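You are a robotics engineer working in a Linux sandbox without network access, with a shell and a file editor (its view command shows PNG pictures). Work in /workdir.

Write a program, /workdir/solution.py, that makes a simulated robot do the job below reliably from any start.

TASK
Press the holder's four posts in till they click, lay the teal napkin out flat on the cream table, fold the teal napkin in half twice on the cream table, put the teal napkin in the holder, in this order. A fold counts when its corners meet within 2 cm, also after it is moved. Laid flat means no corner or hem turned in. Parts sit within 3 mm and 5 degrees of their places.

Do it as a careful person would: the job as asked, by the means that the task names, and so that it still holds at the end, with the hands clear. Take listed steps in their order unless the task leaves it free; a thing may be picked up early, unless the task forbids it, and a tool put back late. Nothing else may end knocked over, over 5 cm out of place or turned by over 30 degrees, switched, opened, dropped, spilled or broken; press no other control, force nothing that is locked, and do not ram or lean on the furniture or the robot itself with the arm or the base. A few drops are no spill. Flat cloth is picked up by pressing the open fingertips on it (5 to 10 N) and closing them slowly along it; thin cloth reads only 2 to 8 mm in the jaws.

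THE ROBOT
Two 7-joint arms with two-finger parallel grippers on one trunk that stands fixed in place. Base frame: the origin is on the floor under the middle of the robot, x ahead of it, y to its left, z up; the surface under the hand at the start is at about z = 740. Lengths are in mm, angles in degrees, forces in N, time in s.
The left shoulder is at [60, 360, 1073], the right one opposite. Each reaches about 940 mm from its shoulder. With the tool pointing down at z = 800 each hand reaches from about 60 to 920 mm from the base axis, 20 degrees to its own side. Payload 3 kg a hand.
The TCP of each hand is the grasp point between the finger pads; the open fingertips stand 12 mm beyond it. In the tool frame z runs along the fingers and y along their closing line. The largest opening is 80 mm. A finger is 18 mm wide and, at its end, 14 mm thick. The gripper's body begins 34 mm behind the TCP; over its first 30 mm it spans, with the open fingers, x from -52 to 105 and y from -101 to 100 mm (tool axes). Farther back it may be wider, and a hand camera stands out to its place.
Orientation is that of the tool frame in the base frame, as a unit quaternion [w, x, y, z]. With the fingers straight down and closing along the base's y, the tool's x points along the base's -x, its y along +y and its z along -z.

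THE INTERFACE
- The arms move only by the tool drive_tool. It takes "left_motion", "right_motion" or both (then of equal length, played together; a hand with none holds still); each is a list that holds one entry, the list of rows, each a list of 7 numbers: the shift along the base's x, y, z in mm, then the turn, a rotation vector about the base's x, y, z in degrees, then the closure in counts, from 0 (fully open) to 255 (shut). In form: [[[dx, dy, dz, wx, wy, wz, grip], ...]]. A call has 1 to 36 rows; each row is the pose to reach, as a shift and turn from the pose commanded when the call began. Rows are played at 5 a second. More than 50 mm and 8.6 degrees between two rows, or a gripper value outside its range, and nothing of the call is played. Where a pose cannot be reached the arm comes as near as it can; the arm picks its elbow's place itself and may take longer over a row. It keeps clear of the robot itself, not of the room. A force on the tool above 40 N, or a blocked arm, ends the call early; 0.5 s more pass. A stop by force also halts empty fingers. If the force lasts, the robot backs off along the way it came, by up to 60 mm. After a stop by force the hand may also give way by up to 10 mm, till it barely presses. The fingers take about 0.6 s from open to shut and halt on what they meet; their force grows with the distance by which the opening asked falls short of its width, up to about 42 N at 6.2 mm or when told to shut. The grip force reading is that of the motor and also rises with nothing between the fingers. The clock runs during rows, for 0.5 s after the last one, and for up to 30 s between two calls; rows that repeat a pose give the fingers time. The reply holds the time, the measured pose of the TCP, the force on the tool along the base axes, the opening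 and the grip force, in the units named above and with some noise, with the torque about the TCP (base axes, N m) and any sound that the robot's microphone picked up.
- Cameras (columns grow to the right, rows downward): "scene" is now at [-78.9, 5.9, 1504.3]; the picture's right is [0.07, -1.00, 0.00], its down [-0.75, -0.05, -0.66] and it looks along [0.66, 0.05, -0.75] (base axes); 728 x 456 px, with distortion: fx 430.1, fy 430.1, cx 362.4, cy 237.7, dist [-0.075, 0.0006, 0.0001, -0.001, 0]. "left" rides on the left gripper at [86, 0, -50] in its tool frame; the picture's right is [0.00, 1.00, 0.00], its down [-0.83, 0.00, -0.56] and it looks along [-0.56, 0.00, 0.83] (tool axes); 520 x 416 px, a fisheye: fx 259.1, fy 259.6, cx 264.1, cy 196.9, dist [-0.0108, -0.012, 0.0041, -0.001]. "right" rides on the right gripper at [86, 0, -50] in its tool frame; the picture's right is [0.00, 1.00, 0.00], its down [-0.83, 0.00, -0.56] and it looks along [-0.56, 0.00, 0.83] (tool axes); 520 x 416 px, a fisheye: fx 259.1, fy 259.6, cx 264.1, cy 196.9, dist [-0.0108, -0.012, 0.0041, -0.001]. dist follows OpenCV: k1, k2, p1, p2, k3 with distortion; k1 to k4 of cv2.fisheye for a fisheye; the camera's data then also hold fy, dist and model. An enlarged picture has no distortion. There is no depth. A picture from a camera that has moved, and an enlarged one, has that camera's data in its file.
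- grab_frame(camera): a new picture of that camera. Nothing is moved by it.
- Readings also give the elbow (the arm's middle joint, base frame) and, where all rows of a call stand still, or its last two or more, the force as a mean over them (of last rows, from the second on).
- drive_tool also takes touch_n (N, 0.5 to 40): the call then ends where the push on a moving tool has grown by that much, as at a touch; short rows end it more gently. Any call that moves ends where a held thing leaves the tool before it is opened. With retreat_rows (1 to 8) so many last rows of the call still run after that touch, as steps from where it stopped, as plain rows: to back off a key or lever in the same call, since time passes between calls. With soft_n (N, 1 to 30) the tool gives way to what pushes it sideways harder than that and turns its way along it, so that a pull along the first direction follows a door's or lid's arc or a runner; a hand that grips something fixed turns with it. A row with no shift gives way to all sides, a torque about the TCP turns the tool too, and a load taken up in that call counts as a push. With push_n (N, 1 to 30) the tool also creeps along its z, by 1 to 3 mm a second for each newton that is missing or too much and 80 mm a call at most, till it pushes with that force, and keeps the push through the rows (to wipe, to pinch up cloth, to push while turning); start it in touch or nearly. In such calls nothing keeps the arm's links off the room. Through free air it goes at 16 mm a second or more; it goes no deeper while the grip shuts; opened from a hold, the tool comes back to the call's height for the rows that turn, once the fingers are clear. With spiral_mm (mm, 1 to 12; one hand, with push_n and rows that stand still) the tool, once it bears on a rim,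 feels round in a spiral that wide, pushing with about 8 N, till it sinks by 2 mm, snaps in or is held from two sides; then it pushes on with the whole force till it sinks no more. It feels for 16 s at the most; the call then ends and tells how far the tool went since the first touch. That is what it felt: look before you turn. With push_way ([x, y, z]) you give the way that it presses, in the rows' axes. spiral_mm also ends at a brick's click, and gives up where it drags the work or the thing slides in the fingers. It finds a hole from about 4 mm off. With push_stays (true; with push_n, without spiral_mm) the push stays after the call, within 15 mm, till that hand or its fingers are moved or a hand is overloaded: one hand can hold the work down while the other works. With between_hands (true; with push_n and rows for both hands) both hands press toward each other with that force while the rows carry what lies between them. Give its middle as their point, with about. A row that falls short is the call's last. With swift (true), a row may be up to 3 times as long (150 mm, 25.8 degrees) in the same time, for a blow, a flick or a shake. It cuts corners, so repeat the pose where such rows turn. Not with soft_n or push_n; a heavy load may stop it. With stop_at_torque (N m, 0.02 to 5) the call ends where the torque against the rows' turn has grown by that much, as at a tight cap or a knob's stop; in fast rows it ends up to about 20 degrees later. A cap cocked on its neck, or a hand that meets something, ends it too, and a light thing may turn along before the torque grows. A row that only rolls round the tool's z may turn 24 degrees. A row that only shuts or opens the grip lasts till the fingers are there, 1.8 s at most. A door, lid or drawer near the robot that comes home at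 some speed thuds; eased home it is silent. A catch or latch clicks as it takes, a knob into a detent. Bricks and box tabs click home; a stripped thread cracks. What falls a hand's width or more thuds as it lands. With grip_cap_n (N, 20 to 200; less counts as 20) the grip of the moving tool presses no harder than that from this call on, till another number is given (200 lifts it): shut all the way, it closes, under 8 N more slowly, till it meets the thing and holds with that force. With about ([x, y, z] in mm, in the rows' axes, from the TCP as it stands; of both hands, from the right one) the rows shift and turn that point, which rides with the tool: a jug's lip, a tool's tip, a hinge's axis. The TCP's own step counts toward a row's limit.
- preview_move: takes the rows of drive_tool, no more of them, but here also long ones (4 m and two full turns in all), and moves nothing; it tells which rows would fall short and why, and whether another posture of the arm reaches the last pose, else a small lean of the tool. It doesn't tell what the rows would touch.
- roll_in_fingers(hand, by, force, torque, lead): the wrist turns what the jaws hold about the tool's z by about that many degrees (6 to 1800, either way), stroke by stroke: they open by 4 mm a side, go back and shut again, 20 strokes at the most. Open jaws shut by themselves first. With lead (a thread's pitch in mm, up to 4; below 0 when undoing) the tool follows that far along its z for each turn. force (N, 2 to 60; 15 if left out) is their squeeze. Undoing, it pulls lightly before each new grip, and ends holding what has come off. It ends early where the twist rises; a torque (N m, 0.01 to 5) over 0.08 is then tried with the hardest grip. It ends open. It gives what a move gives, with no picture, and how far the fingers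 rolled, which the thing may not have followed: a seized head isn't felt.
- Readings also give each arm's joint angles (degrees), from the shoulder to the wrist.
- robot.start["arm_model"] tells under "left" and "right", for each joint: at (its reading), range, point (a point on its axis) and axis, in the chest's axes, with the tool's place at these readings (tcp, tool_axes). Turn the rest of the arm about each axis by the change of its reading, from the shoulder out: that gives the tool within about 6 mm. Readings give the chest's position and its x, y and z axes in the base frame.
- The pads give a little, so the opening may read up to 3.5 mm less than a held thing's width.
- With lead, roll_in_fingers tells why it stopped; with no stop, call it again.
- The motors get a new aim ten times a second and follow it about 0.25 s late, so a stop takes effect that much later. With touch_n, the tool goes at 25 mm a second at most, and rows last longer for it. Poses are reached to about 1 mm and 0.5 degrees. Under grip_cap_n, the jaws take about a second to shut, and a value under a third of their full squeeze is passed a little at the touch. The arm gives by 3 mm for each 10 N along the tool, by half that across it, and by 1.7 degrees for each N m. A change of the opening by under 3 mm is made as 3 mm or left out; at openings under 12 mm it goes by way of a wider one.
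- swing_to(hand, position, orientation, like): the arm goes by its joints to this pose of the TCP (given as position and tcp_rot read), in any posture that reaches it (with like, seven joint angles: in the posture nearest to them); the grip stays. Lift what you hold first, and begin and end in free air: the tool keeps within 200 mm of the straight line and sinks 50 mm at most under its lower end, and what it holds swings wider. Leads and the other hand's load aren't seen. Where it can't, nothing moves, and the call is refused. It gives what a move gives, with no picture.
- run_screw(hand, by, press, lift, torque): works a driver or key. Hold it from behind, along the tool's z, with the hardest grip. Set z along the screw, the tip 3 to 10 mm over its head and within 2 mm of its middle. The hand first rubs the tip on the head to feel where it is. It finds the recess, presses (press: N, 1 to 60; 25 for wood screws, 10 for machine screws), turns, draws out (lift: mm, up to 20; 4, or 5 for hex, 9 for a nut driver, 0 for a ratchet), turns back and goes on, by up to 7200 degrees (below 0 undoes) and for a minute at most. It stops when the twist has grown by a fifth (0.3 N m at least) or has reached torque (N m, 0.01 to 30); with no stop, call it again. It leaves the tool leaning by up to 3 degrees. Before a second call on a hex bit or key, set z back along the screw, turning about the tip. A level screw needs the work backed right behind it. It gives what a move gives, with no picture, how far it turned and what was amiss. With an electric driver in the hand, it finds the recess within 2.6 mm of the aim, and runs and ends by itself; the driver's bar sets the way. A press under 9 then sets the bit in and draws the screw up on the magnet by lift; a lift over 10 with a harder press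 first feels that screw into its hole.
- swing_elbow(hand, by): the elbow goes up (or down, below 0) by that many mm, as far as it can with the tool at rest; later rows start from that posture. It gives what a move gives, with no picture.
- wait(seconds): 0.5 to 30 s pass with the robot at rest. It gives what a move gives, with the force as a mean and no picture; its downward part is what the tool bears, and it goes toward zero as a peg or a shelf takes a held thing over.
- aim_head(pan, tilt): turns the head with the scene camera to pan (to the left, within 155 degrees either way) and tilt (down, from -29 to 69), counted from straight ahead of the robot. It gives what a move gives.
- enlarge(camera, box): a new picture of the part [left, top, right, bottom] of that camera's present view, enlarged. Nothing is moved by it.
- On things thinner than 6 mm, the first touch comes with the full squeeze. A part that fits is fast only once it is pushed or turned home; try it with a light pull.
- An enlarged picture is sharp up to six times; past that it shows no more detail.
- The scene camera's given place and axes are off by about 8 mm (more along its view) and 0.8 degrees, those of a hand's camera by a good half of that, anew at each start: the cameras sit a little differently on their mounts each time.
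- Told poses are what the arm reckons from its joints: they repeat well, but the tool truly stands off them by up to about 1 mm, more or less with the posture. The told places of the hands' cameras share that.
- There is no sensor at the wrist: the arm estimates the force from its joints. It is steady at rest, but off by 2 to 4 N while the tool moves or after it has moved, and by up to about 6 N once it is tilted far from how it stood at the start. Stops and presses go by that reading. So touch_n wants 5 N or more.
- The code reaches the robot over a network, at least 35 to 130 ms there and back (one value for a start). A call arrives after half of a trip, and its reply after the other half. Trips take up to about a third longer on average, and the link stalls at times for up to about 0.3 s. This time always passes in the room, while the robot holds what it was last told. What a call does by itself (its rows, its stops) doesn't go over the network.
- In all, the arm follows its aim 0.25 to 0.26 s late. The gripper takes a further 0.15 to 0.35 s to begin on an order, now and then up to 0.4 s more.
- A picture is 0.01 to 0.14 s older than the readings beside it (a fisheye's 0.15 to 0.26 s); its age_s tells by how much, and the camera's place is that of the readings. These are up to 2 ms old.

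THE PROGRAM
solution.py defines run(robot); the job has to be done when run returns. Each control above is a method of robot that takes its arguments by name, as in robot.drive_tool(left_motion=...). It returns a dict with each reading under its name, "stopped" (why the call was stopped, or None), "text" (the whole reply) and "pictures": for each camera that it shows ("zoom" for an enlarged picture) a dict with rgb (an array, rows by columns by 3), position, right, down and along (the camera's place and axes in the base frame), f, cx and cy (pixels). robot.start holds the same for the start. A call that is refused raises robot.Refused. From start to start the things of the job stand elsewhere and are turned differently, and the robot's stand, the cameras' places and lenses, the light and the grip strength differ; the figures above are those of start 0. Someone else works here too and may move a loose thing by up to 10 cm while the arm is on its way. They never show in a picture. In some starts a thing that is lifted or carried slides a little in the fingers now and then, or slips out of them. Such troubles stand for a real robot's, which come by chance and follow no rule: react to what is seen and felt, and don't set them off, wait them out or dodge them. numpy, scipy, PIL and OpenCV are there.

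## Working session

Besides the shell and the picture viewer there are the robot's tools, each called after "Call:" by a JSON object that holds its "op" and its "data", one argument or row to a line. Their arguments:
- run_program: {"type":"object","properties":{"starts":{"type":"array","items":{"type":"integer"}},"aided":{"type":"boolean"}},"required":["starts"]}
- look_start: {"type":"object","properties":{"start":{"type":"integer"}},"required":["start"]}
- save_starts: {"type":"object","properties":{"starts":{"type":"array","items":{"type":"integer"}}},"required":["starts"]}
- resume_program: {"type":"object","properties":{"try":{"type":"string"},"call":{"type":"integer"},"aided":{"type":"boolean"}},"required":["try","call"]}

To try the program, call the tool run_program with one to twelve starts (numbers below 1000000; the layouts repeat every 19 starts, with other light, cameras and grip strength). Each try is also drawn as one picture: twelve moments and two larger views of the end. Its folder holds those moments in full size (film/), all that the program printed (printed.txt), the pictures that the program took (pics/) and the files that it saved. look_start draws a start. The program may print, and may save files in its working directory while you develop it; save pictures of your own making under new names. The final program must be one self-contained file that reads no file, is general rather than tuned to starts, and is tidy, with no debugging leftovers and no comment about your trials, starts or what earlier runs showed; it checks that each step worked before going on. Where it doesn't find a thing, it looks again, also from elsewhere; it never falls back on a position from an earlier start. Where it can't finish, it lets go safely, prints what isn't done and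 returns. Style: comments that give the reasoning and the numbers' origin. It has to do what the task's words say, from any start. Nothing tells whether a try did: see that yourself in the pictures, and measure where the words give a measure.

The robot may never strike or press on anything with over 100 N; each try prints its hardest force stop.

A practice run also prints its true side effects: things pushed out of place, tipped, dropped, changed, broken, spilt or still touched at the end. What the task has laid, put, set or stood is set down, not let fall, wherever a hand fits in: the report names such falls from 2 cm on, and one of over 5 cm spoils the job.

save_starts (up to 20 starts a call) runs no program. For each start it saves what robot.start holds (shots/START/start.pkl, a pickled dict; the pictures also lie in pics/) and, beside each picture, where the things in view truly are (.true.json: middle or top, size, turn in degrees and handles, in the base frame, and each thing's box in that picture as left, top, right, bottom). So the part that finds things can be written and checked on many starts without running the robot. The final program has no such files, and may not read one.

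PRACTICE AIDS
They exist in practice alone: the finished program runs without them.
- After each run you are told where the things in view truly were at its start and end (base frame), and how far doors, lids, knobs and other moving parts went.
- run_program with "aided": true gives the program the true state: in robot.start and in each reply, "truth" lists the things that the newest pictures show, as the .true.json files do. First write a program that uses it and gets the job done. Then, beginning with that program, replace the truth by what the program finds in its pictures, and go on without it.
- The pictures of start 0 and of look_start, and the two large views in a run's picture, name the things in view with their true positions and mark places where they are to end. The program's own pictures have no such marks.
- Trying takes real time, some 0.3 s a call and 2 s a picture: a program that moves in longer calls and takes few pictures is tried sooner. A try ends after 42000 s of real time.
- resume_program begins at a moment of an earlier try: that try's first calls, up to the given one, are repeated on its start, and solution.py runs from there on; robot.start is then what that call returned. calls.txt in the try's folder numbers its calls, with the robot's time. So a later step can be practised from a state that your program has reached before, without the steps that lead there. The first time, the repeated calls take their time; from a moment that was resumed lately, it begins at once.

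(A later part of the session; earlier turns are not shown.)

Call:
{"op": "run_program", "data": {
  "starts": [0,4,7,11,14,16],
  "aided": true
}}

```text
start 0: the program ran to its end; ended at 572 s after 418 calls; force stops 0; side effects: nh post is still touched; nh post does not stay where it was left; nh post does not stay where it was left; picture: runs/017_start0/film.png
truly, at the start (base frame, mm): napkin holder middle [604.0, -82.0, 749.0], turned -96.0 degrees; beech post middle [518.0, 465.0, 778.0], turned -97.0 degrees; beech post middle [568.0, 459.0, 778.0], turned -97.0 degrees; beech post middle [617.0, 452.0, 778.0], turned -97.0 degrees; beech post middle [667.0, 446.0, 778.0], turned -97.0 degrees; teal napkin middle [692.0, 213.0, 761.0], its own corners [[635.0, 243.0, 756.0], [653.0, 93.0, 747.0], [706.0, 264.0, 787.0], [718.0, 358.0, 741.0]], 20% lying open; cream table top [720.0, 70.0, 740.0], turned -90.0 degrees; holder top [604.0, -82.0, 758.0], turned -96.0 degrees; drilled block middle [592.0, 456.0, 749.0], turned -97.0 degrees
truly, at the end (base frame, mm): napkin holder middle [467.0, -223.0, 1185.0], turned -111.0 degrees; beech post middle [429.0, -331.0, 1239.0], turned 79.0 degrees; beech post middle [584.0, -264.0, 1204.0], turned 108.0 degrees; beech post middle [359.0, -173.0, 1225.0], turned 108.0 degrees; beech post middle [514.0, -107.0, 1190.0], turned -135.0 degrees; teal napkin middle [692.0, 213.0, 761.0], its own corners [[635.0, 243.0, 756.0], [653.0, 93.0, 747.0], [706.0, 264.0, 787.0], [718.0, 358.0, 741.0]], 20% lying open; cream table top [720.0, 70.0, 740.0], turned -90.0 degrees; holder top [468.0, -222.0, 1194.0], turned -111.0 degrees; drink can ring pull middle [653.0, -573.0, 1024.0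], turned to -0.0 degrees (shut 0.0, open 100.0); drink can middle [648.0, -570.0, 968.0], turned -120.0 degrees
truly, parts that move: drink can ring pull turns from 0 (shut) to 100 (open) degrees: -0 at the start, -0 to -0 on the way, -0 at the end
trouble the holder is no longer to be seen
{0, 1, 2} 573 572.1

start 4: the program ran to its end; ended at 433 s after 316 calls; force stops 0; side effects: none; picture: runs/017_start4/film.png
truly, at the start (base frame, mm): napkin holder middle [570.0, -197.0, 749.0], turned -166.0 degrees; beech post middle [466.0, 343.0, 778.0], turned -87.0 degrees; beech post middle [516.0, 346.0, 778.0], turned -87.0 degrees; beech post middle [566.0, 348.0, 778.0], turned -87.0 degrees; beech post middle [615.0, 351.0, 778.0], turned -87.0 degrees; teal napkin middle [587.0, 187.0, 760.0], its own corners [[524.0, 158.0, 748.0], [614.0, 77.0, 743.0], [570.0, 203.0, 796.0], [542.0, 314.0, 743.0]], 19% lying open; cream table top [670.0, 20.0, 740.0], turned -90.0 degrees; holder top [570.0, -197.0, 758.0], turned -166.0 degrees; drilled block middle [541.0, 347.0, 749.0], turned -87.0 degrees
truly, at the end (base frame, mm): napkin holder middle [578.0, -339.0, 749.0], turned -176.0 degrees; beech post middle [700.0, -331.0, 779.0], turned 108.0 degrees; beech post middle [586.0, -461.0, 779.0], turned 96.0 degrees; beech post middle [570.0, -217.0, 779.0], turned -142.0 degrees; beech post middle [456.0, -347.0, 779.0], turned 116.0 degrees; teal napkin middle [587.0, 187.0, 760.0], its own corners [[524.0, 158.0, 748.0], [614.0, 77.0, 743.0], [570.0, 203.0, 796.0], [542.0, 314.0, 743.0]], 19% lying open; cream table top [670.0, 20.0, 740.0], turned -90.0 degrees; holder top [578.0, -339.0, 758.0], turned -176.0 degrees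; drink can ring pull middle [603.0, -623.0, 1024.0], turned to -0.0 degrees (shut 0.0, open 100.0); drink can middle [598.0, -620.0, 968.0], turned -120.0 degrees
truly, parts that move: drink can ring pull turns from 0 (shut) to 100 (open) degrees: -0 at the start, -0 to -0 on the way, -0 at the end
aside True
{0, 1, 2, 3} 429 433.1

start 7: the program ran to its end; ended at 280 s after 201 calls; force stops 0; side effects: nh post on the floor; picture: runs/017_start7/film.png
truly, at the start (base frame, mm): napkin holder middle [490.0, -12.0, 749.0], turned 87.0 degrees; beech post middle [468.0, 519.0, 778.0], turned -102.0 degrees; beech post middle [517.0, 509.0, 778.0], turned -102.0 degrees; beech post middle [566.0, 498.0, 778.0], turned -102.0 degrees; beech post middle [614.0, 488.0, 778.0], turned -102.0 degrees; teal napkin middle [484.0, 291.0, 764.0], its own corners [[411.0, 277.0, 741.0], [541.0, 198.0, 746.0], [450.0, 296.0, 812.0], [418.0, 423.0, 741.0]], 18% lying open; cream table top [570.0, 120.0, 740.0], turned -90.0 degrees; holder top [490.0, -12.0, 758.0], turned 87.0 degrees; drilled block middle [541.0, 504.0, 749.0], turned -102.0 degrees
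truly, at the end (base frame, mm): napkin holder middle [490.0, -11.0, 749.0], turned 87.0 degrees; beech post middle [496.0, 111.0, 779.0], turned -130.0 degrees; beech post middle [483.0, -133.0, 779.0], turned -150.0 degrees; beech post middle [611.0, -18.0, 779.0], turned -125.0 degrees; teal napkin middle [484.0, 291.0, 764.0], its own corners [[411.0, 277.0, 741.0], [541.0, 198.0, 746.0], [450.0, 296.0, 812.0], [418.0, 423.0, 741.0]], 18% lying open; cream table top [570.0, 120.0, 740.0], turned -90.0 degrees; holder top [490.0, -11.0, 758.0], turned 87.0 degrees; drink can ring pull middle [503.0, -523.0, 1024.0], turned to -0.0 degrees (shut 0.0, open 100.0); drink can middle [498.0, -520.0, 968.0], turned -120.0 degrees
truly, parts that move: drink can ring pull turns from 0 (shut) to 100 (open) degrees: -0 at the start, -0 to -0 on the way, -0 at the end
trouble a post is missing
{0, 1, 3} 280 280.3

start 11: the program ran to its end; ended at 469 s after 351 calls; force stops 0; side effects: none; picture: runs/017_start11/film.png
truly, at the start (base frame, mm): napkin holder middle [669.0, -214.0, 749.0], turned -94.0 degrees; beech post middle [608.0, 372.0, 778.0], turned -101.0 degrees; beech post middle [657.0, 362.0, 778.0], turned -101.0 degrees; beech post middle [706.0, 352.0, 778.0], turned -101.0 degrees; beech post middle [755.0, 342.0, 778.0], turned -101.0 degrees; teal napkin middle [649.0, 181.0, 763.0], its own corners [[565.0, 176.0, 741.0], [666.0, 65.0, 741.0], [644.0, 150.0, 794.0], [603.0, 307.0, 741.0]], 20% lying open; cream table top [770.0, 20.0, 740.0], turned -90.0 degrees; holder top [669.0, -214.0, 758.0], turned -94.0 degrees; drilled block middle [682.0, 357.0, 749.0], turned -101.0 degrees
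truly, at the end (base frame, mm): napkin holder middle [660.0, -338.0, 749.0], turned -90.0 degrees; beech post middle [660.0, -460.0, 779.0], turned 128.0 degrees; beech post middle [782.0, -339.0, 779.0], turned 128.0 degrees; beech post middle [538.0, -338.0, 779.0], turned 147.0 degrees; beech post middle [661.0, -216.0, 779.0], turned -122.0 degrees; teal napkin middle [649.0, 181.0, 763.0], its own corners [[565.0, 176.0, 741.0], [666.0, 65.0, 741.0], [644.0, 150.0, 794.0], [603.0, 307.0, 741.0]], 20% lying open; cream table top [770.0, 20.0, 740.0], turned -90.0 degrees; holder top [660.0, -338.0, 758.0], turned -90.0 degrees
truly, parts that move: drink can ring pull turns from 0 (shut) to 100 (open) degrees: -0 at the start, -0 to -0 on the way, -0 at the end
aside True
{0, 1, 2, 3} 472 468.7

start 14: the program ran to its end; ended at 348 s after 248 calls; force stops 0; side effects: none; picture: runs/017_start14/film.png
truly, at the start (base frame, mm): napkin holder middle [519.0, -75.0, 749.0], turned 15.0 degrees; beech post middle [467.0, 458.0, 778.0], turned -89.0 degrees; beech post middle [517.0, 459.0, 778.0], turned -89.0 degrees; beech post middle [567.0, 461.0, 778.0], turned -89.0 degrees; beech post middle [617.0, 462.0, 778.0], turned -89.0 degrees; teal napkin middle [459.0, 200.0, 767.0], its own corners [[388.0, 167.0, 745.0], [512.0, 99.0, 741.0], [444.0, 160.0, 820.0], [405.0, 347.0, 741.0]], 17% lying open; cream table top [620.0, 70.0, 740.0], turned -90.0 degrees; holder top [519.0, -75.0, 758.0], turned 15.0 degrees; drilled block middle [542.0, 460.0, 749.0], turned -89.0 degrees
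truly, at the end (base frame, mm): napkin holder middle [521.0, -280.0, 749.0], turned 1.0 degrees; beech post middle [518.0, -158.0, 779.0], turned -143.0 degrees; beech post middle [399.0, -283.0, 779.0], turned -162.0 degrees; beech post middle [643.0, -277.0, 779.0], turned -142.0 degrees; beech post middle [524.0, -402.0, 779.0], turned -155.0 degrees; teal napkin middle [459.0, 200.0, 767.0], its own corners [[388.0, 167.0, 745.0], [512.0, 99.0, 741.0], [444.0, 160.0, 820.0], [405.0, 347.0, 741.0]], 17% lying open; cream table top [620.0, 70.0, 740.0], turned -90.0 degrees; holder top [521.0, -280.0, 758.0], turned 1.0 degrees; drink can ring pull middle [553.0, -573.0, 1024.0], turned to -0.0 degrees (shut 0.0, open 100.0); drink can middle [548.0, -570.0, 968.0], turned -120.0 degrees
truly, parts that move: drink can ring pull turns from 0 (shut) to 100 (open) degrees: -0 at the start, -0 to -0 on the way, -0 at the end
aside True
{0, 1, 2, 3} 340 347.5

start 16: the program ran to its end; ended at 385 s after 273 calls; force stops 0; side effects: none; picture: runs/017_start16/film.png
truly, at the start (base frame, mm): napkin holder middle [546.0, -122.0, 749.0], turned -94.0 degrees; beech post middle [317.0, 365.0, 778.0], turned -98.0 degrees; beech post middle [367.0, 358.0, 778.0], turned -98.0 degrees; beech post middle [416.0, 352.0, 778.0], turned -98.0 degrees; beech post middle [466.0, 345.0, 778.0], turned -98.0 degrees; teal napkin middle [467.0, 211.0, 762.0], its own corners [[387.0, 223.0, 741.0], [462.0, 109.0, 742.0], [444.0, 224.0, 805.0], [435.0, 329.0, 744.0]], 18% lying open; cream table top [570.0, 20.0, 740.0], turned -90.0 degrees; holder top [546.0, -122.0, 758.0], turned -94.0 degrees; drilled block middle [391.0, 355.0, 749.0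], turned -98.0 degrees
truly, at the end (base frame, mm): napkin holder middle [539.0, -335.0, 749.0], turned -94.0 degrees; beech post middle [531.0, -457.0, 779.0], turned 126.0 degrees; beech post middle [661.0, -343.0, 779.0], turned 135.0 degrees; beech post middle [417.0, -327.0, 779.0], turned -143.0 degrees; beech post middle [547.0, -213.0, 779.0], turned -128.0 degrees; teal napkin middle [467.0, 211.0, 762.0], its own corners [[387.0, 223.0, 741.0], [462.0, 109.0, 742.0], [443.0, 224.0, 805.0], [434.0, 330.0, 742.0]], 18% lying open; cream table top [570.0, 20.0, 740.0], turned -90.0 degrees; holder top [539.0, -335.0, 758.0], turned -94.0 degrees; drink can ring pull middle [503.0, -623.0, 1024.0], turned to -0.0 degrees (shut 0.0, open 100.0); drink can middle [498.0, -620.0, 968.0], turned -120.0 degrees
truly, parts that move: drink can ring pull turns from 0 (shut) to 100 (open) degrees: -0 at the start, -0 to -0 on the way, -0 at the end
aside True
{0, 1, 2, 3} 380 384.5
```

```bash
cd /workdir; for s in 0 4 7 11 14 16; do echo "== $s: pecks per try:" $(grep "  peck\|  aim\|heard" runs/017_start$s/log.txt | awk '/aim/{printf " %s:",substr($2,1,1)} /peck/{printf "p"} /snap/{printf "!"} /thud/{printf "T"}'); grep "seat offset\|  aim" runs/017_start$s/log.txt | grep aim | sed 's/ lean.*//; s/  */ /g' | cut -c1-150; done; echo; src/lg.sh runs/017_start0 -32 170; echo; src/lg.sh runs/017_start7 -22 170
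```

```text
== 0: pecks per try: l:pp! l:pppppppppp l:pp!p r:ppp!p r:T r: r:pppppp!p
 aim left [614.6 39.5] [-0.7 0.3] False [([616.0, 40.0, 837.0], 0, -120.0)] <[615. 40.1 843.9] yaw -30
 aim left [481.7 -69.6] [-0.4 0.6] False [([483.0, -70.0, 837.0], 0, -141.0)] <[482.1 -69.6 844. ] yaw -46
 aim left [481.2 -68.6] [0.7 0.4] True [([480.0, -70.0, 837.0], 0, -147.0)] <[481.1 -68.8 844.2] yaw 44
 aim right [723.8 -94.4] [ 1.6 -0.3] True [([724.0, -95.0, 837.0], 0, -148.0)] <[723.7 -94.7 843.3] yaw 111
 aim right [ 590.1 -203.3] [ 1.5 -0.6] True [] <[ 589.4 -203. 844. ] yaw 107
 aim right [ 589.8 -203.5] [ 1.6 -0.5] True [] <[ 590. -203.6 844.5] yaw 107
 aim right [ 589.9 -203.3] [ 1.7 -0.6] True [([590.0, -204.0, 837.0], 1, -179.0)] <[ 590. -203.4 844.3] yaw 107
== 4: pecks per try: l:pppppppppp l:p! l:ppp!p r:p!p r:p!
 aim left [ 450. -225.3] [0.4 0. ] False [([451.0, -226.0, 838.0], 1, -145.0)] <[ 450.4 -225.1 843.6] yaw -56
 aim left [ 450.2 -225.3] [1.2 0.6] True [([450.0, -224.0, 838.0], 1, -145.0)] <[ 450.1 -224.6 844.2] yaw 33
 aim left [539.9 -78.2] [-0.1 -0.2] False [([540.0, -79.0, 837.0], 0, -133.0)] <[539.1 -77.9 843.9] yaw -42
 aim right [ 597.5 -314.5] [ 0.6 -0.9] True [([598.0, -315.0, 834.0], 0, -164.0)] <[ 597.6 -314.7 844.1] yaw 95
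 aim right [ 686.3 -167.3] [ 0.5 -1. ] True [([687.0, -168.0, 836.0], 0, -152.0)] <[ 686.5 -167. 843.4] yaw 107
== 7: pecks per try: l:p! l:p! l:p!T l:
 aim left [610.8 -18.6] [-1.1 -1.3] False [([612.0, -17.0, 837.0], 0, -125.0)] <[610.3 -18.4 843.7] yaw -34
 aim left [ 482.6 -133.9] [-0.7 -1.1] False [([485.0, -132.0, 837.0], 0, -150.0)] <[ 482.8 -133.3 843.7] yaw -49
 aim left [495.7 110.8] [-0.3 -0.7] False [([497.0, 112.0, 838.0], 0, -131.0)] <[495.8 110.5 844.1] yaw -30
 aim left [367.4 -4.2] [-1. -0.9] False [] <[367.9 -3.6 844.2] yaw -50
== 11: pecks per try: l:ppppp! l:pppppppppp l:p!p r:pppp!p r:ppp!
 aim left [679. -92.4] [-0.1 0.5] False [([679.0, -92.0, 838.0], 0, -126.0)] <[679. -92.3 844.2] yaw -36
 aim left [ 548. -204.6] [-0.4 0.1] False [([548.0, -204.0, 837.0], 0, -139.0)] <[ 547.8 -204.1 843.5] yaw -50
 aim left [ 546.6 -202.4] [-0.3 0. ] True [([547.0, -203.0, 835.0], 0, -128.0)] <[ 547.1 -203. 844.3] yaw 41
 aim right [ 788.5 -225.6] [2.1 0.2] True [([789.0, -226.0, 837.0], 1, -147.0)] <[ 788.3 -226.5 844.4] yaw 100
 aim right [ 656.4 -335.7] [ 2.4 -0.1] True [([656.0, -334.0, 820.0], 0, -149.0)] <[ 656.5 -335.9 843.5] yaw 92
== 14: pecks per try: l:pppp! l:p! l:p! l:ppppppp!
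 aim left [ 550.7 -194.5] [-0.1 -0.3] False [([551.0, -193.0, 837.0], 0, -138.0)] <[ 550.8 -194.5 843.9] yaw -48
 aim left [636.9 -44. ] [-0.3 -0.2] False [([637.0, -43.0, 837.0], 0, -125.0)] <[636.4 -44.3 843.8] yaw -35
 aim left [ 401.5 -109.5] [-0.1 0.2] False [([403.0, -108.0, 837.0], 0, -143.0)] <[ 402.1 -108.9 843.5] yaw -54
 aim left [486.7 41.1] [-0.2 0. ] False [([486.0, 43.0, 837.0], 0, -127.0)] <[486. 41.5 844. ] yaw -37
== 16: pecks per try: l:pppp! l:p!p r:pppppp!p r:p!
 aim left [554.2 -0.7] [-0.4 -1.1] False [([555.0, 0.0, 838.0], 0, -126.0)] <[554.8 0.2 844.5] yaw -36
 aim left [ 424.5 -114.2] [-0.5 -0.6] False [([426.0, -114.0, 837.0], 0, -143.0)] <[ 425.5 -114. 843.5] yaw -52
 aim right [ 667.3 -131.2] [ 0.7 -0.2] True [([667.0, -131.0, 837.0], 0, -136.0)] <[ 667.1 -131.3 844.3] yaw 110
 aim right [ 537. -244.5] [ 1. -0.4] True [([537.0, -245.0, 838.0], 0, -144.0)] <[ 537.1 -244.6 844.4] yaw 104

 aim right [723.8 -94.4] [ 1.6 -0.3] True [([724, -95, 837], 0, -148)] <[723.7 -94.7 843.3] yaw 111>
 peck <[725.4 -94. 799. ] yaw 22> [725.6 -93.5 798. ] [-2.3 -1.3 3.4] t 305.7
 peck <[726.7 -93.5 798. ] yaw 22> [727.4 -92.5 799.2] [-2.8 -2.4 5.2] t 308.8
 peck <[724.1 -94.6 798. ] yaw 22> [724.6 -94.5 792.2] [-0.8 -0.4 -0.3] t 313.5
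 heard snap 315
 push 12 <[724.9 -94.4 785.4] yaw 22> [-4.5 -3.2 12.4] t 315
 grip left <[517.1 464.9 785. ] yaw -3> w 13.9 t 335.8
 seat offset [-0.3 -0.4]
 peck <[540. 140. 781.] yaw -25> [539.6 140.2 780.7] [-2.3 1.2 8. ] t 347.1
 grip right <[541.2 140.5 782. ] yaw 46> w 13.9 t 365.5
 stop: row 15 (right hand): the held thing left the tool {'right': <[ 581.6 -136.4 889.6] yaw 40>}
 aim right [ 590.1 -203.3] [ 1.5 -0.6] True [] <[ 589.4 -203. 844. ] yaw 107>
 examine [ 577. -141. 67.5] [((0.6776924043363555), True, ([ 561.4, -141.3, 246.5]), 758), ((0.46580869159735977), False, ([ 520. , -141.1]), 758)] [([561, -141, 765], 90
 lying grip left <[ 570.3 -120.7 771.5] yaw -114> <[ 570. -120.8 771.5] yaw -113> 12.7
 handover <[620. 0. 930.] yaw -90 lean [ 0. -45.]> <[620. -28.6 949.4] yaw 0 lean [-0. 45.]> <[619.8 -28.4 949.6] yaw 0 lean [-0. 45.]> 12.7 13.9 [0.1 1.1 1.5]
 heard thud 451.5
 stop: row 5 (right hand): the held thing left the tool {'right': <[ 591.5 -202. 874.5] yaw 17>}
 aim right [ 589.8 -203.5] [ 1.6 -0.5] True [] <[ 590. -203.6 844.5] yaw 107>
 examine [ 649. -201. 165.] [((0), True, ([ 620.6, -215.3, 523. ]), 758), ((0.6226658924155201), False, ([ 602.2, -188.9]), 758)] [([601, -188, 793], 0, -180), ([724, -94
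 grip right <[ 602.4 -187.7 800. ] yaw 18> w 13.9 t 484.8
 aim right [ 589.9 -203.3] [ 1.7 -0.6] True [([590, -204, 837], 1, -179)] <[ 590. -203.4 844.3] yaw 107>
 peck <[ 591.7 -203.4 822. ] yaw 17> [ 592. -203.3 821.8] [-1.6 -1.3 4.2] t 511.5
 peck <[ 593. -203. 821.8] yaw 17> [ 593.8 -202.7 821.7] [-0.4 -1.4 5.8] t 514.6
 peck <[ 590.3 -203.8 821.8] yaw 17> [ 591.1 -203.4 821.8] [-1.2 -0.9 5.1] t 519.5
 peck <[ 592. -202.1 821.8] yaw 17> [ 592.1 -201.4 821.7] [-1.3 -0.7 5.2] t 522.6
 peck <[ 592.7 -204.4 821.8] yaw 17> [ 592.8 -204.1 821.7] [-1.4 -0.9 5.2] t 527.7
 peck <[ 590.6 -202.5 821.8] yaw 17> [ 591. -202.6 821.9] [-0.8 -0.1 2.9] t 532.6
 heard snap 534.4
 stop: row 2 (right hand): the held thing left the tool {'right': <[ 591.5 -206. 825.5] yaw 17>}
 peck <[ 591.3 -204.8 821.8] yaw 17> [ 591.8 -204.5 825.5] [-3.7 -0.7 14.5] t 537.5
 examine [ 625. -213. 165.] [((0.636030687964952), False, ([ 591.8, -205.6]), 748)] [([591, -203, 779], 0, 93), ([724, -94, 779], 0, 123), ([482, -69, 779], 0, 123), ([61
 grip right <[ 589.8 -203.6 790. ] yaw 16> w 13.7 t 563.9

 peck <[ 481.2 -134.1 799. ] yaw -49> [ 481.1 -134. 790.4] [-0.8 -0.5 0.5] t 118.2
 heard snap 119.8
 push 12 <[ 480.8 -134.1 785.3] yaw -49> [-3.1 1.5 11.6] t 119.8
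 grip left <[517.2 510.7 785. ] yaw -1> w 13.7 t 141.1
 seat offset [-0.3 -0.7]
 aim left [495.7 110.8] [-0.3 -0.7] False [([497, 112, 838], 0, -131)] <[495.8 110.5 844.1] yaw -30>
 peck <[495.1 110.3 799. ] yaw -30> [495.1 109.6 790.6] [-0.8 -0.7 -0.1] t 156.8
 push 12 <[495.6 109.2 786. ] yaw -30> [-4.5 0.4 11.6] t 158.3
 heard snap 167.4
 push 30 <[496.9 109. 825.6] yaw -30> [-6.3 3.9 29.2] t 167.4
 grip left <[469.2 521.4 785. ] yaw -46> w 13.7 t 185.3
 seat offset [-1. -0.9]
 stop: row 17 (left hand): the held thing left the tool {'left': <[369.5 -6.4 847.2] yaw -50>}
 heard thud, thud 193.1
 aim left [367.4 -4.2] [-1. -0.9] False [] <[367.9 -3.6 844.2] yaw -50>
 examine [619. 37. 90.] [((0), True, ([586.9, 32.6, 465. ]), 758), ((0.48824838310372753), False, ([569.4, 47.5]), 758)] [([256, -331, 7], 90, -87), ([496, 111, 779], 0, 
 examine [407. 87. 90.] [((0), True, ([424.1, 92.4, 455. ]), 758), ((0.08398474991631012), False, ([371.4, 109.7]), 758)] [([496, 111, 779], 0, -130), ([483, -133, 779], 
 examine [541. 91. 105.] [((0), True, ([560.4, 82.6, 456. ]), 758), ((0.17333753143597108), False, ([559.5, 28.7]), 758)] [([496, 111, 779], 0, -130), ([483, -133, 779], 
 examine [487. -1. 82.5] [((0), True, ([512.3, -28.7, 80.5]), 758), ((0.17093833887748522), False, ([483.2, -53.4]), 758)] [([496, 111, 779], 0, -130), ([483, -133, 779],
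 examine [445. 117. 172.5] [((0), True, ([465.8, 112.3, 354.5]), 758)] [([496, 111, 779], 0, -130), ([483, -133, 779], 0, -150), ([611, -18, 779], 0, -125)]
 examine [377. 103. 97.5] [((0), True, ([357.9, 91.8, 266.5]), 740), ((0.2711011053774612), False, ([357.2, 56.4]), 740)] [([496, 111, 779], 0, -130), ([483, -133, 779], 
 examine [369. 39. 82.5] [((0), True, ([353.7, 26.7, 266.5]), 740)] [([496, 111, 779], 0, -130), ([483, -133, 779], 0, -150), ([611, -18, 779], 0, -125)]
```

```bash
cd /workdir; cat > /tmp/pk.py <<'E'
import re,glob,sys,numpy as np
v=lambda x: np.array([float(a) for a in x.strip('[]').split()])
for d in sorted(glob.glob(f'/workdir/runs/{sys.argv[1]}_*')):
    seq=[];seqs=[]
    for l in open(d+'/log.txt'):
        if l.startswith('  aim'): seq=[l.split()[1][0]+('c' if 'True' in l else 's')]; seqs.append(seq)
        elif l.startswith('  grip'): seq=[]
        elif l.startswith('  peck') and seq:
            m=re.match(r'\s*peck <(\[[^\]]*\]) yaw (-?\d+).*?> (\[[^\]]*\]) (\[[^\]]*\])',l)
            seq.append((v(m[1]),float(m[2]),v(m[3]),v(m[4])))
    for s in seqs:
        if len(s)<2: continue
        y=np.radians(s[1][1]); R=np.array([[np.cos(y),np.sin(y)],[-np.sin(y),np.cos(y)]])
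        print(d[-2:],s[0],' '.join('(%.1f,%.1f|%.1f)'%(*(R@(p[2]-s[1][0])[:2]),p[2][2]-799) for p in s[1:]))
E
python /tmp/pk.py 017
```

```text
t0 ls (0.8,-0.1|-1.5) (0.8,0.1|-9.4)
t0 ls (0.2,-0.2|-1.1) (1.3,0.1|-0.7) (-0.9,-0.1|-0.6) (0.8,0.3|-0.9) (1.2,-0.8|-0.2) (-0.5,1.9|0.3) (0.1,-0.6|-1.0) (3.5,0.1|0.3) (-2.5,0.4|0.2) (-106.3,188.7|-17.8)
t0 lc (0.5,0.1|-0.6) (1.4,-0.4|-8.2)
t0 rc (0.4,0.4|-1.0) (2.4,0.6|0.2) (-0.9,-0.2|-6.8)
t0 rc (0.3,0.0|22.8) (2.2,0.1|22.7) (-0.6,0.2|22.8) (1.0,1.8|22.7) (0.8,-1.0|22.7) (-0.4,1.0|22.9) (-0.2,-1.1|26.5)
11 ls (0.3,0.1|-1.8) (1.5,-0.0|-1.3) (-0.9,-0.3|-1.4) (0.7,0.9|-1.7) (0.6,-0.9|-10.5)
11 ls (0.1,-0.1|-4.2) (1.8,0.7|-4.2) (-1.5,-0.2|-4.0) (0.6,1.1|-4.0) (0.4,-1.0|-4.3) (-0.3,1.0|-4.2) (-0.5,-0.4|-4.1) (3.3,-0.3|-4.1) (-2.5,-0.2|-4.2) (-131.9,173.4|-9.5)
11 lc (0.3,0.4|-8.1)
11 rc (0.9,0.4|0.1) (1.1,0.6|0.4) (-0.7,0.7|0.2) (1.0,0.9|-8.1)
11 rc (-0.5,0.5|16.3) (1.7,-0.3|17.2) (-1.7,-0.0|7.7)
14 ls (0.3,0.0|-1.3) (1.1,0.6|-1.2) (-0.9,0.3|-0.7) (0.6,1.1|-9.9)
14 ls (0.1,-0.1|-7.6)
14 ls (-0.3,-0.3|-8.2)
14 ls (0.3,0.1|-1.5) (1.4,-0.1|-1.2) (-0.8,0.3|-0.2) (0.8,1.3|-0.7) (0.8,-1.0|-1.5) (-0.6,1.6|-0.1) (-0.4,-1.1|-9.5)
16 ls (0.1,-0.5|-1.0) (1.2,0.6|-1.1) (-0.7,-0.1|-0.1) (1.1,1.0|-8.7)
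16 ls (0.4,0.1|-8.5)
16 rc (0.9,0.4|0.2) (1.2,-0.1|0.8) (-0.7,0.5|-0.4) (1.1,0.7|0.5) (0.6,-1.0|0.5) (-1.0,0.5|-8.4)
16 rc (-0.4,0.2|-8.1)
t4 ls (0.3,0.4|-1.9) (1.3,1.0|-1.6) (-1.0,-1.0|-0.6) (1.0,0.5|-1.8) (1.1,-0.5|-1.5) (-0.1,0.9|-2.0) (-0.2,-0.8|-0.8) (2.2,0.2|-1.1) (-2.2,0.1|-0.8) (-158.1,194.3|-18.5)
t4 lc (0.3,0.2|-8.7)
t4 ls (0.2,0.1|-1.4) (1.5,0.3|-0.4) (-0.8,0.0|-9.2)
t4 rc (0.2,0.3|-8.2)
t4 rc (0.9,0.1|-8.1)
t7 ls (0.3,0.1|-7.7)
t7 ls (-0.1,-0.0|-8.6)
t7 ls (0.4,-0.6|-8.4)
```

```bash
cd /workdir; python - <<'E'
exec(open('/tmp/ed.py').read())
between(D,'PECK = 2.0 ','# A hole takes','''PECK = 4.0          # aiming so far under a rim presses on it with 13 N, as the arm gives 3 mm for 10 N
ENTERED = 3.2       # a foot that sinks so far is past the bevel of 2 mm; the catch is 10 mm down
''')
sub(D,'''PECKS = ((1.4, 0), (-1.4, 0), (0.7, 1.2), (0.7, -1.2), (-0.7, 1.2), (-0.7, -1.2), (2.8, 0), (-2.8, 0))''','''PECKS = ((-1.5, 0), (1.5, 0), (0, 1.3), (0, -1.3), (-3, 0), (3, 0))''')
between(D,'    def peck(self','    def bear(','''    def peck(self, hand, pose):
        """Sets the held post down at that pose, lets it sink if it will, and returns the TCP's height.

        Rubbing it along, or pressing for long, would swivel it in the jaws.
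        """
        over = pose.moved(3 * UP)
        self.rig.follow({hand: [self.rig.pose(hand).at_height(over.p[2] + PECK), over]}, speed=40, rest=1)
        self.room.settle(hand, over)
        aim = over.p[2]
        for step in (3 + PECK, 2.5, 2.5):
            self.rig.go({hand: self.rig.pose(hand).moved(-step * UP)}, speed=15)
            aim -= step
            if self.rig.pose(hand).p[2] - aim > 0.8 * PECK:
                break
        log("  peck", pose, self.rig.pose(hand).p, self.rig.force(hand), "t", self.rig.now["time_s"])  # DEV
        return self.rig.pose(hand).p[2]

''')
sub(D,'''            if not self.room.holds_post(hand):
                break
            if self.peck(''','''            if self.clicked() or not self.room.holds_post(hand):
                break
            if self.peck(''')
between(D,'    def press_home(self','    def reached_by','''    def clicked(self):
        """Whether a catch has been heard to take since the last post was seated."""
        return self.rig.clicks > self.clicks

    def press_home(self, hand):
        """Presses the post that has entered a hole till it clicks."""
        for _ in range(3):
            if self.clicked() or not self.room.holds_post(hand):
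                return
            self.push_down(hand, 12)    # down to the catch
            grip = self.rig.pose(hand)
            if self.clicked():
                return
            # The hard push goes on the ball: in a grip the post would jam, as the arm gives sideways.
            home = Pose(at(grip.p, POST_FOOT_Z + POST_LENGTH + TIP), grip.yaw)
            self.rig.set_jaws([hand], POST_JAWS, rows=3)
            self.rig.follow({hand: [grip.at_height(home.p[2] + 16), home.moved(16 * UP)]}, speed=100)
            self.rig.set_jaws([hand], 0.0)
            self.rig.go({hand: home.moved(-3 * UP)}, touch_n=7)
            if self.rig.pose(hand).p[2] > home.p[2] - 2:    # else there is no post under the fingers
                self.push_down(hand, 30)
            self.rig.go({hand: home.moved(16 * UP)}, speed=100)
            if not self.clicked():      # it is wedged aslant
                self.rig.set_jaws([hand], POST_JAWS)
                self.rig.go({hand: grip}, touch_n=8)
                self.regrip_crosswise(hand, self.rig.pose(hand))

    def insert(self, hand, hole):
        """Presses the held post into that hole; True once it has clicked."""
        self.clicks = self.rig.clicks
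        for _ in range(2):
            pose = self.pose_over(hand, placed(HOLES[hole], self.room.holder), HOLDER_Z, self.rig.pose(hand).tilt)
            if pose is None or not self.room.holds_post(hand):
                return False
            pose = self.aim(hand, pose)
            if pose is None:
                self.room.refind_holder()
                continue
            if self.room.holds_post(hand) and self.set_in(hand, pose):
                self.press_home(hand)
            if self.clicked():
                self.room.let_go_post(hand)
                self.room.seated.add(hole)
            else:
                self.lift(hand)
            break
        return self.clicked()

''')
sub(D,'''        self.offset = None    ''','''        self.clicks = 0                     # the clicks heard before the present post
        self.offset = None    ''')
t=open('src/build.py').read(); print(t)
E
grep -n enlarge runs/016_start9/calls.txt | tail -8 | tr '\n' ' '; python - <<'E'
import pickle
s=pickle.load(open('/workdir/runs/016_start9/state.pkl','rb')); print({k:s[k] for k in ('table','holder','block','home')})
E
grep "zone\|SEE round1" runs/016_start9/log.txt
```

```text
import sys,glob,re
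# usage: build.py main_file [final]
parts=sorted(glob.glob('/workdir/src/[a-y]_*.py'))+[f'/workdir/src/{sys.argv[1]}']
final=len(sys.argv)>2
out=[]
for p in parts:
    t=open(p).read()
    if final:
        t=re.sub(r'(?ms)^[ ]*# DEV<\n.*?^[ ]*# DEV>\n','',t)
        t=''.join(l for l in t.splitlines(True) if '# DEV' not in l)
    out.append(t.strip('\n')+'\n')
src='\n\n'.join(out)
src=re.sub(r'\n{4,}','\n\n\n',src)
compile(src,'solution.py','exec')
open('/workdir/solution.py','w').write(src)
print(len(src.splitlines()),'lines')

5:5 5.8 s enlarge 223:223 329.2 s enlarge 247:247 380.2 s enlarge 264:264 413.3 s enlarge 288:288 471.0 s enlarge 312:312 532.0 s enlarge 336:336 589.7 s enlarge 360:360 650.6 s enlarge {'table': array([672.,  18.,   0.]), 'holder': array([ 621.39637757, -334.12414629,   -2.8120665 ]), 'block': array([658.06935739, 391.97966332,  21.09530006]), 'home': array([ 626.95528873, -214.96251613,   -7.00912399])}
zone 77.33640625825214 327.0 772.9582861316346
SEE round1 area 0.631 [([[460, 135, 742], [603, -129, 741], [634, 13, 748], [736, 135, 741]], 0.59, 782.0)] t 380.0
```

```bash
cd /workdir; python - <<'E'
exec(open('/tmp/ed.py').read())
sub('src/build.py',"final=len(sys.argv)>2","final='final' in sys.argv\nif not final: parts.insert(-1,'/workdir/src/zdev.py')")
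sub('src/build.py',"src='\\n\\n'.join(out)","st=[a[6:] for a in sys.argv if a.startswith('state=')]\nif st:\n    import base64; out.append('STATE=%r\\n'%base64.b64encode(open(f'/workdir/runs/{st[0]}/state.pkl','rb').read()))\nsrc='\\n\\n'.join(out)")
E
cat > src/zdev.py <<'E'
SAVED=[]
def nap(rig):
    t=rig.now.get('truth') or []; t=t['things'] if isinstance(t,dict) else t
    return next((x for x in t if x['name']=='teal napkin'),None)
def corners(rig):
    n=nap(rig); return None if n is None else np.array(n['own_corners'])
def keep(room,tag,v,camera='scene'):
    SAVED.append(dict(tag=tag,camera=camera,picture=v.picture,mount=room.rig.mount[camera],cream=room.cream[camera],truth=nap(room.rig),table=room.table,holder=room.holder,block=room.block))
    pickle.dump(SAVED,open('seen.pkl','wb'))
def dump_state(room):
    pickle.dump(dict(mount=room.rig.mount,cream=room.cream,table=room.table,holder=room.holder,block=room.block,home=room.home,seated=room.seated),open('state.pkl','wb'))
def restore(room):
    import base64
    s=pickle.loads(base64.b64decode(STATE)); room.rig.mount.update(s.pop('mount')); room.__dict__.update(s); dump_state(room)
E
cat > src/z3.py <<'E'
def see(room,tag):
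    room.park()
    v=room.look_closely(placed(rectangle(620,640),(room.x0,room.y0,0)))
    chart=Chart(room.table,np.array([345.,495.]),1.5)
    o=Outline(v,room.cream['scene'],chart,np.ones(chart.shape,bool))
    keep(room,tag,v)
    log('SEE',tag,'area',round(o.area/1000,1),devtruth(room.rig,'teal napkin'),'t',room.rig.now['time_s'])
    return o,nap(room.rig)
def zone(room):
    low=placed(rectangle(270,270),room.holder)[:,1].max(); high=placed(rectangle(*BLOCK_SIZE),room.block)[:,1].min()
    room.y0=min(low+270,max((low+high)/2,high-225)); room.near=room.table[0]-345
    room.far=min(60+math.sqrt(765**2-(room.y0-160+360)**2),780); room.x0=room.far-150
def pair_poses(hands,tips,inset=30):
    tips=sorted(tips,key=lambda t:-t[0][1]); best=None
    for order in (tips,tips[::-1]):
        line=angle_of(order[0][0]-order[1][0])
        if not -10<wrap(line-90)+90<190: continue
        opts=[]
        for h,t in zip(HANDS,order):
            d=wrap(t[1]-(line if h=='left' else line+180)); swing=wrap(90-line)+(d-45*SIDE[h]*-1)
            opts.append([(c,p,p.yaw+swing) for c,p in hands.stances(h,t[0]-inset*heading(t[1]),t[1]) if all(reaches(h,Pose([x,hands.room.y0+SIDE[h]*160,900],p.yaw+swing)) for x in (400,700))][:8])
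        for a in opts[0]:
            for b in opts[1]:
                if (best is None or a[0]+b[0]<best[0]) and hands.apart([a[1],b[1]]): best=(a[0]+b[0],{'left':a[1],'right':b[1]},{'left':a[2],'right':b[2]})
    return best
def pinch1(rig,h,pose,jaws,push=7,rows=7):
    rig.go({h:pose.moved(22*UP)},speed=150,opening=jaws)
    rig.go({h:pose.moved(6*UP)},speed=40)
    rig.set_jaws([h],jaws,rest=3,push_n=push,push_way=STRAIGHT_DOWN)
    z,f=rig.pose(h).p[2],rig.force(h)[2]
    rig.set_jaws([h],0.0,rows=rows,rest=2,push_n=push,push_way=STRAIGHT_DOWN)
    z2,f2,w=rig.pose(h).p[2],rig.force(h)[2],rig.width(h)
    rig.go({h:rig.pose(h).moved(15*UP)},speed=60)
    log(' pinch',h,pose,'jaws',jaws,'push',push,'z',z,f,z2,f2,'w',w,rig.width(h))
    return rig.width(h)>0.9
def spread(room,hands,poses,yaws):
    rig=room.rig
    hands.hover(poses)
    for h,p in poses.items():
        if not any(pinch1(rig,h,p,j) for j in (45,55,65)): hands.let_go(HANDS); return
        rig.look(h)
    gap=dist(poses['left'].p,poses['right'].p)
    def both(x,z,g): return {h:Pose([x,room.y0+SIDE[h]*g/2,z],yaws[h]) for h in HANDS}
    xs=max(room.near-30,330); xh=max(room.near+90,450)
    up={h:rig.pose(h).at_height(950) for h in HANDS}
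    rig.follow({h:[up[h],both(xh,HANG_Z,gap-10)[h]] for h in HANDS},rest=2)
    for _ in range(12):
        rig.wait(0.5); f=[rig.force(h)[1] for h in HANDS]; gap=dist(rig.pose('left').p,rig.pose('right').p)
        log('  stretch',round(gap),f,[rig.width(h) for h in HANDS])
        if f[1]-f[0]>6 or gap>340: break
        rig.go(both(xh,HANG_Z,gap+10),speed=50)
    gap-=6
    rig.go(both(xh,HANG_Z,gap),speed=60); rig.look('scene'); [rig.look(h) for h in HANDS]; log(' hang',devtruth(rig,'teal napkin'))
    way=[both(xs,HANG_Z-20,gap),both(xs+30,TOUCH_Z+330,gap),both(room.far-70,TOUCH_Z+45,gap),both(room.far,TOUCH_Z+6,gap)]
    rig.go(way[0],speed=100,rest=3)
    rig.follow({h:[w[h] for w in way[1:]] for h in HANDS},speed=130,rest=1)
    log('  laid',[rig.pose(h) for h in HANDS],[rig.width(h) for h in HANDS],[rig.force(h) for h in HANDS]); [rig.look(h) for h in HANDS]
    hands.let_go(HANDS)
def run(robot):
    room=Room(robot); hands=Hands(room); restore(room); zone(room)
    for r in range(3):
        o,n=see(room,f'round{r}')
        if n['lies_open']>0.97: break
        tips=o.tips(); C=np.array(n['own_corners'])
        match={k:t for k in range(4) for t in tips if dist(t[0],C[k,:2])<18 and C[k,2]<760 and not any(dist(C[j],C[k])<35 for j in range(4) if j!=k)}
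        best=None
        for k in range(4):
            if k in match and (k+1)%4 in match:
                p=pair_poses(hands,[match[k],match[(k+1)%4]])
                if p and (best is None or p[0]<best[0]): best=p
        log(' choice',list(match),best)
        if best is None: break
        spread(room,hands,best[1],best[2])
    else: see(room,'last')
E
python src/build.py z3.py state=016_start9
```

```text
1478 lines
```

Call:
{"op": "resume_program", "data": {
  "try": "runs/016_start9",
  "call": 247,
  "aided": true
}}

```text
start 9: the program ran to its end; ended at 569 s after 94 calls; force stops 0; side effects: none; picture: runs/018_start9/film.png
truly, at the start (base frame, mm): napkin holder middle [627.0, -216.0, 749.0], turned -7.0 degrees; beech post middle [588.0, 363.0, 778.0], turned -69.0 degrees; beech post middle [634.0, 382.0, 778.0], turned -69.0 degrees; beech post middle [681.0, 400.0, 778.0], turned -69.0 degrees; beech post middle [727.0, 418.0, 778.0], turned -69.0 degrees; teal napkin middle [584.0, 126.0, 763.0], its own corners [[520.0, 113.0, 741.0], [644.0, 35.0, 742.0], [511.0, 170.0, 769.0], [506.0, 239.0, 741.0]], 17% lying open; cream table top [670.0, 20.0, 740.0], turned -90.0 degrees; holder top [627.0, -216.0, 758.0], turned -7.0 degrees; drilled block middle [658.0, 391.0, 749.0], turned -69.0 degrees
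truly, at the end (base frame, mm): napkin holder middle [621.0, -335.0, 749.0], turned -3.0 degrees; beech post middle [615.0, -457.0, 779.0], turned -163.0 degrees; beech post middle [743.0, -341.0, 779.0], turned -154.0 degrees; beech post middle [500.0, -329.0, 779.0], turned -118.0 degrees; beech post middle [627.0, -213.0, 779.0], turned -163.0 degrees; teal napkin middle [663.0, 91.0, 742.0], its own corners [[735.0, 202.0, 751.0], [758.0, -59.0, 765.0], [482.0, -86.0, 741.0], [494.0, 280.0, 745.0]], 84% lying open; cream table top [670.0, 20.0, 740.0], turned -90.0 degrees; holder top [621.0, -335.0, 758.0], turned -3.0 degrees; drink can ring pull middle [603.0, -623.0, 1024.0], turned to -0.0 degrees (shut 0.0, open 100.0); drink can middle [598.0, -620.0, 968.0], turned -120.0 degrees
truly, parts that move: drink can ring pull turns from 0 (shut) to 100 (open) degrees: -0 at the start, -0 to -0 on the way, -0 at the end
```

```bash
cd /workdir; src/lg.sh runs/018_start9 1,70 190 | awk '/stretch/{s=$0;next} s{print s;s=""} {print}'; ls runs/018_start9/pics | grep png | tr '\n' ' '; python src/sheet.py 018_start9 5 380 left right zoom
```

```text
SEE round0 area 81.7 [([[460, 135, 742], [603, -129, 741], [634, 13, 748], [736, 135, 741]], 0.59, 782)] t 380.2
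 choice [0, 1] (48.8234244885043, {'left': <[502.2 119.9 752. ] yaw -18>, 'right': <[ 626.3 -101. 752. ] yaw 73 lean [ -8.3 -26.7]>}, {'left': 41.83923054945211, 'right': -60.56186873642446}
 pinch left <[502.2 119.9 752. ] yaw -18> jaws 45 push 7 z 753.5 8.5 753.6 6.2 w 2 2
 pinch right <[ 626.3 -101. 752. ] yaw 73 lean [ -8.3 -26.7]> jaws 45 push 7 z 756.6 6.5 756.6 7.5 w 1.8 1.8
 stretch 260 [(-7), (6.5)] [2.1, 1.8]
 hang [([[423, 176, 1168], [447, -43, 1119], [454, -79, 822], [437, 222, 839]], 0.08, 1168)]
 laid [<[772.7 203.4 759.4] yaw 42>, <[773.9 -49.4 762. ] yaw -60>] [2, 1.8] [([-1.4, -1.7, 2. ]), ([-0.8, 0.2, 8.8])]
SEE round1 area 117.7 [([[736, 176, 744], [777, -56, 763], [488, -91, 741], [499, 276, 750]], 0.84, 781)] t 449.4
 choice [2, 3] (4.764053594955729, {'left': <[531. 245.8 752. ] yaw -52>, 'right': <[513.4 -68.3 752. ] yaw 42>}, {'left': 38.26754607427398, 'right': -43.694960215468484})
 pinch left <[531. 245.8 752. ] yaw -52> jaws 45 push 7 z 754 5.6 754 8.5 w 1.8 1.8
 pinch right <[513.4 -68.3 752. ] yaw 42> jaws 45 push 7 z 754 3.6 753.8 7.6 w 2 2
 stretch 297 [(-14.8), (12.2)] [2, 2.2]
 hang [([[423, 245, 819], [448, -106, 826], [427, -55, 1141], [418, 202, 1131]], 0.09, 1159)]
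 laid [<[773.2 221.4 759.4] yaw 38>, <[773.5 -67.5 761.8] yaw -44>] [1.8, 2] [([ 0.5, -6.8, 0.3]), ([0. , 4.4, 4.4])]
SEE round2 area 113 [([[473, 252, 744], [483, -122, 742], [749, -98, 747], [743, 198, 741]], 0.84, 762)] t 506.2
 choice [0, 1] (4.4048617770397245, {'left': <[506.4 219.9 752. ] yaw -45>, 'right': <[512.8 -98.7 752. ] yaw 47>}, {'left': 43.16767729115429, 'right': -43.92467242925383})
 pinch left <[506.4 219.9 752. ] yaw -45> jaws 45 push 7 z 753.9 11.4 753.9 5.3 w 2 2
 pinch right <[512.8 -98.7 752. ] yaw 47> jaws 45 push 7 z 753.9 4.8 754 6.4 w 2 2
 stretch 296 [(-25.3), (25.4)] [5.7, 2.5]
 hang [([[418, 196, 1162], [438, -44, 1158], [471, -91, 839], [472, 264, 836]], 0.1, 1166)]
 laid [<[772. 218.3 758.3] yaw 43>, <[770.9 -64.9 758. ] yaw -44>] [2.7, 2.2] [([ -2.1, -14.7, -0.8]), ([-0.4, 16.3, 2.8])]
SEE last area 115.2 [([[735, 202, 751], [758, -59, 765], [482, -86, 741], [494, 280, 745]], 0.84, 770)] t 569
287_zoom.png 288_scene.png 289_zoom.png 296_left.png 303_right.png 311_scene.png 312_left.png 313_right.png 316_left.png 317_right.png 323_scene.png 324_zoom.png 331_left.png 337_right.png 342_scene.png 343_left.png 344_right.png 347_left.png 348_right.png 355_scene.png 356_zoom.png 363_left.png 369_right.png 374_scene.png 375_left.png 376_right.png 379_left.png 380_right.png 386_scene.png 387_zoom.png 23 pictures
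```

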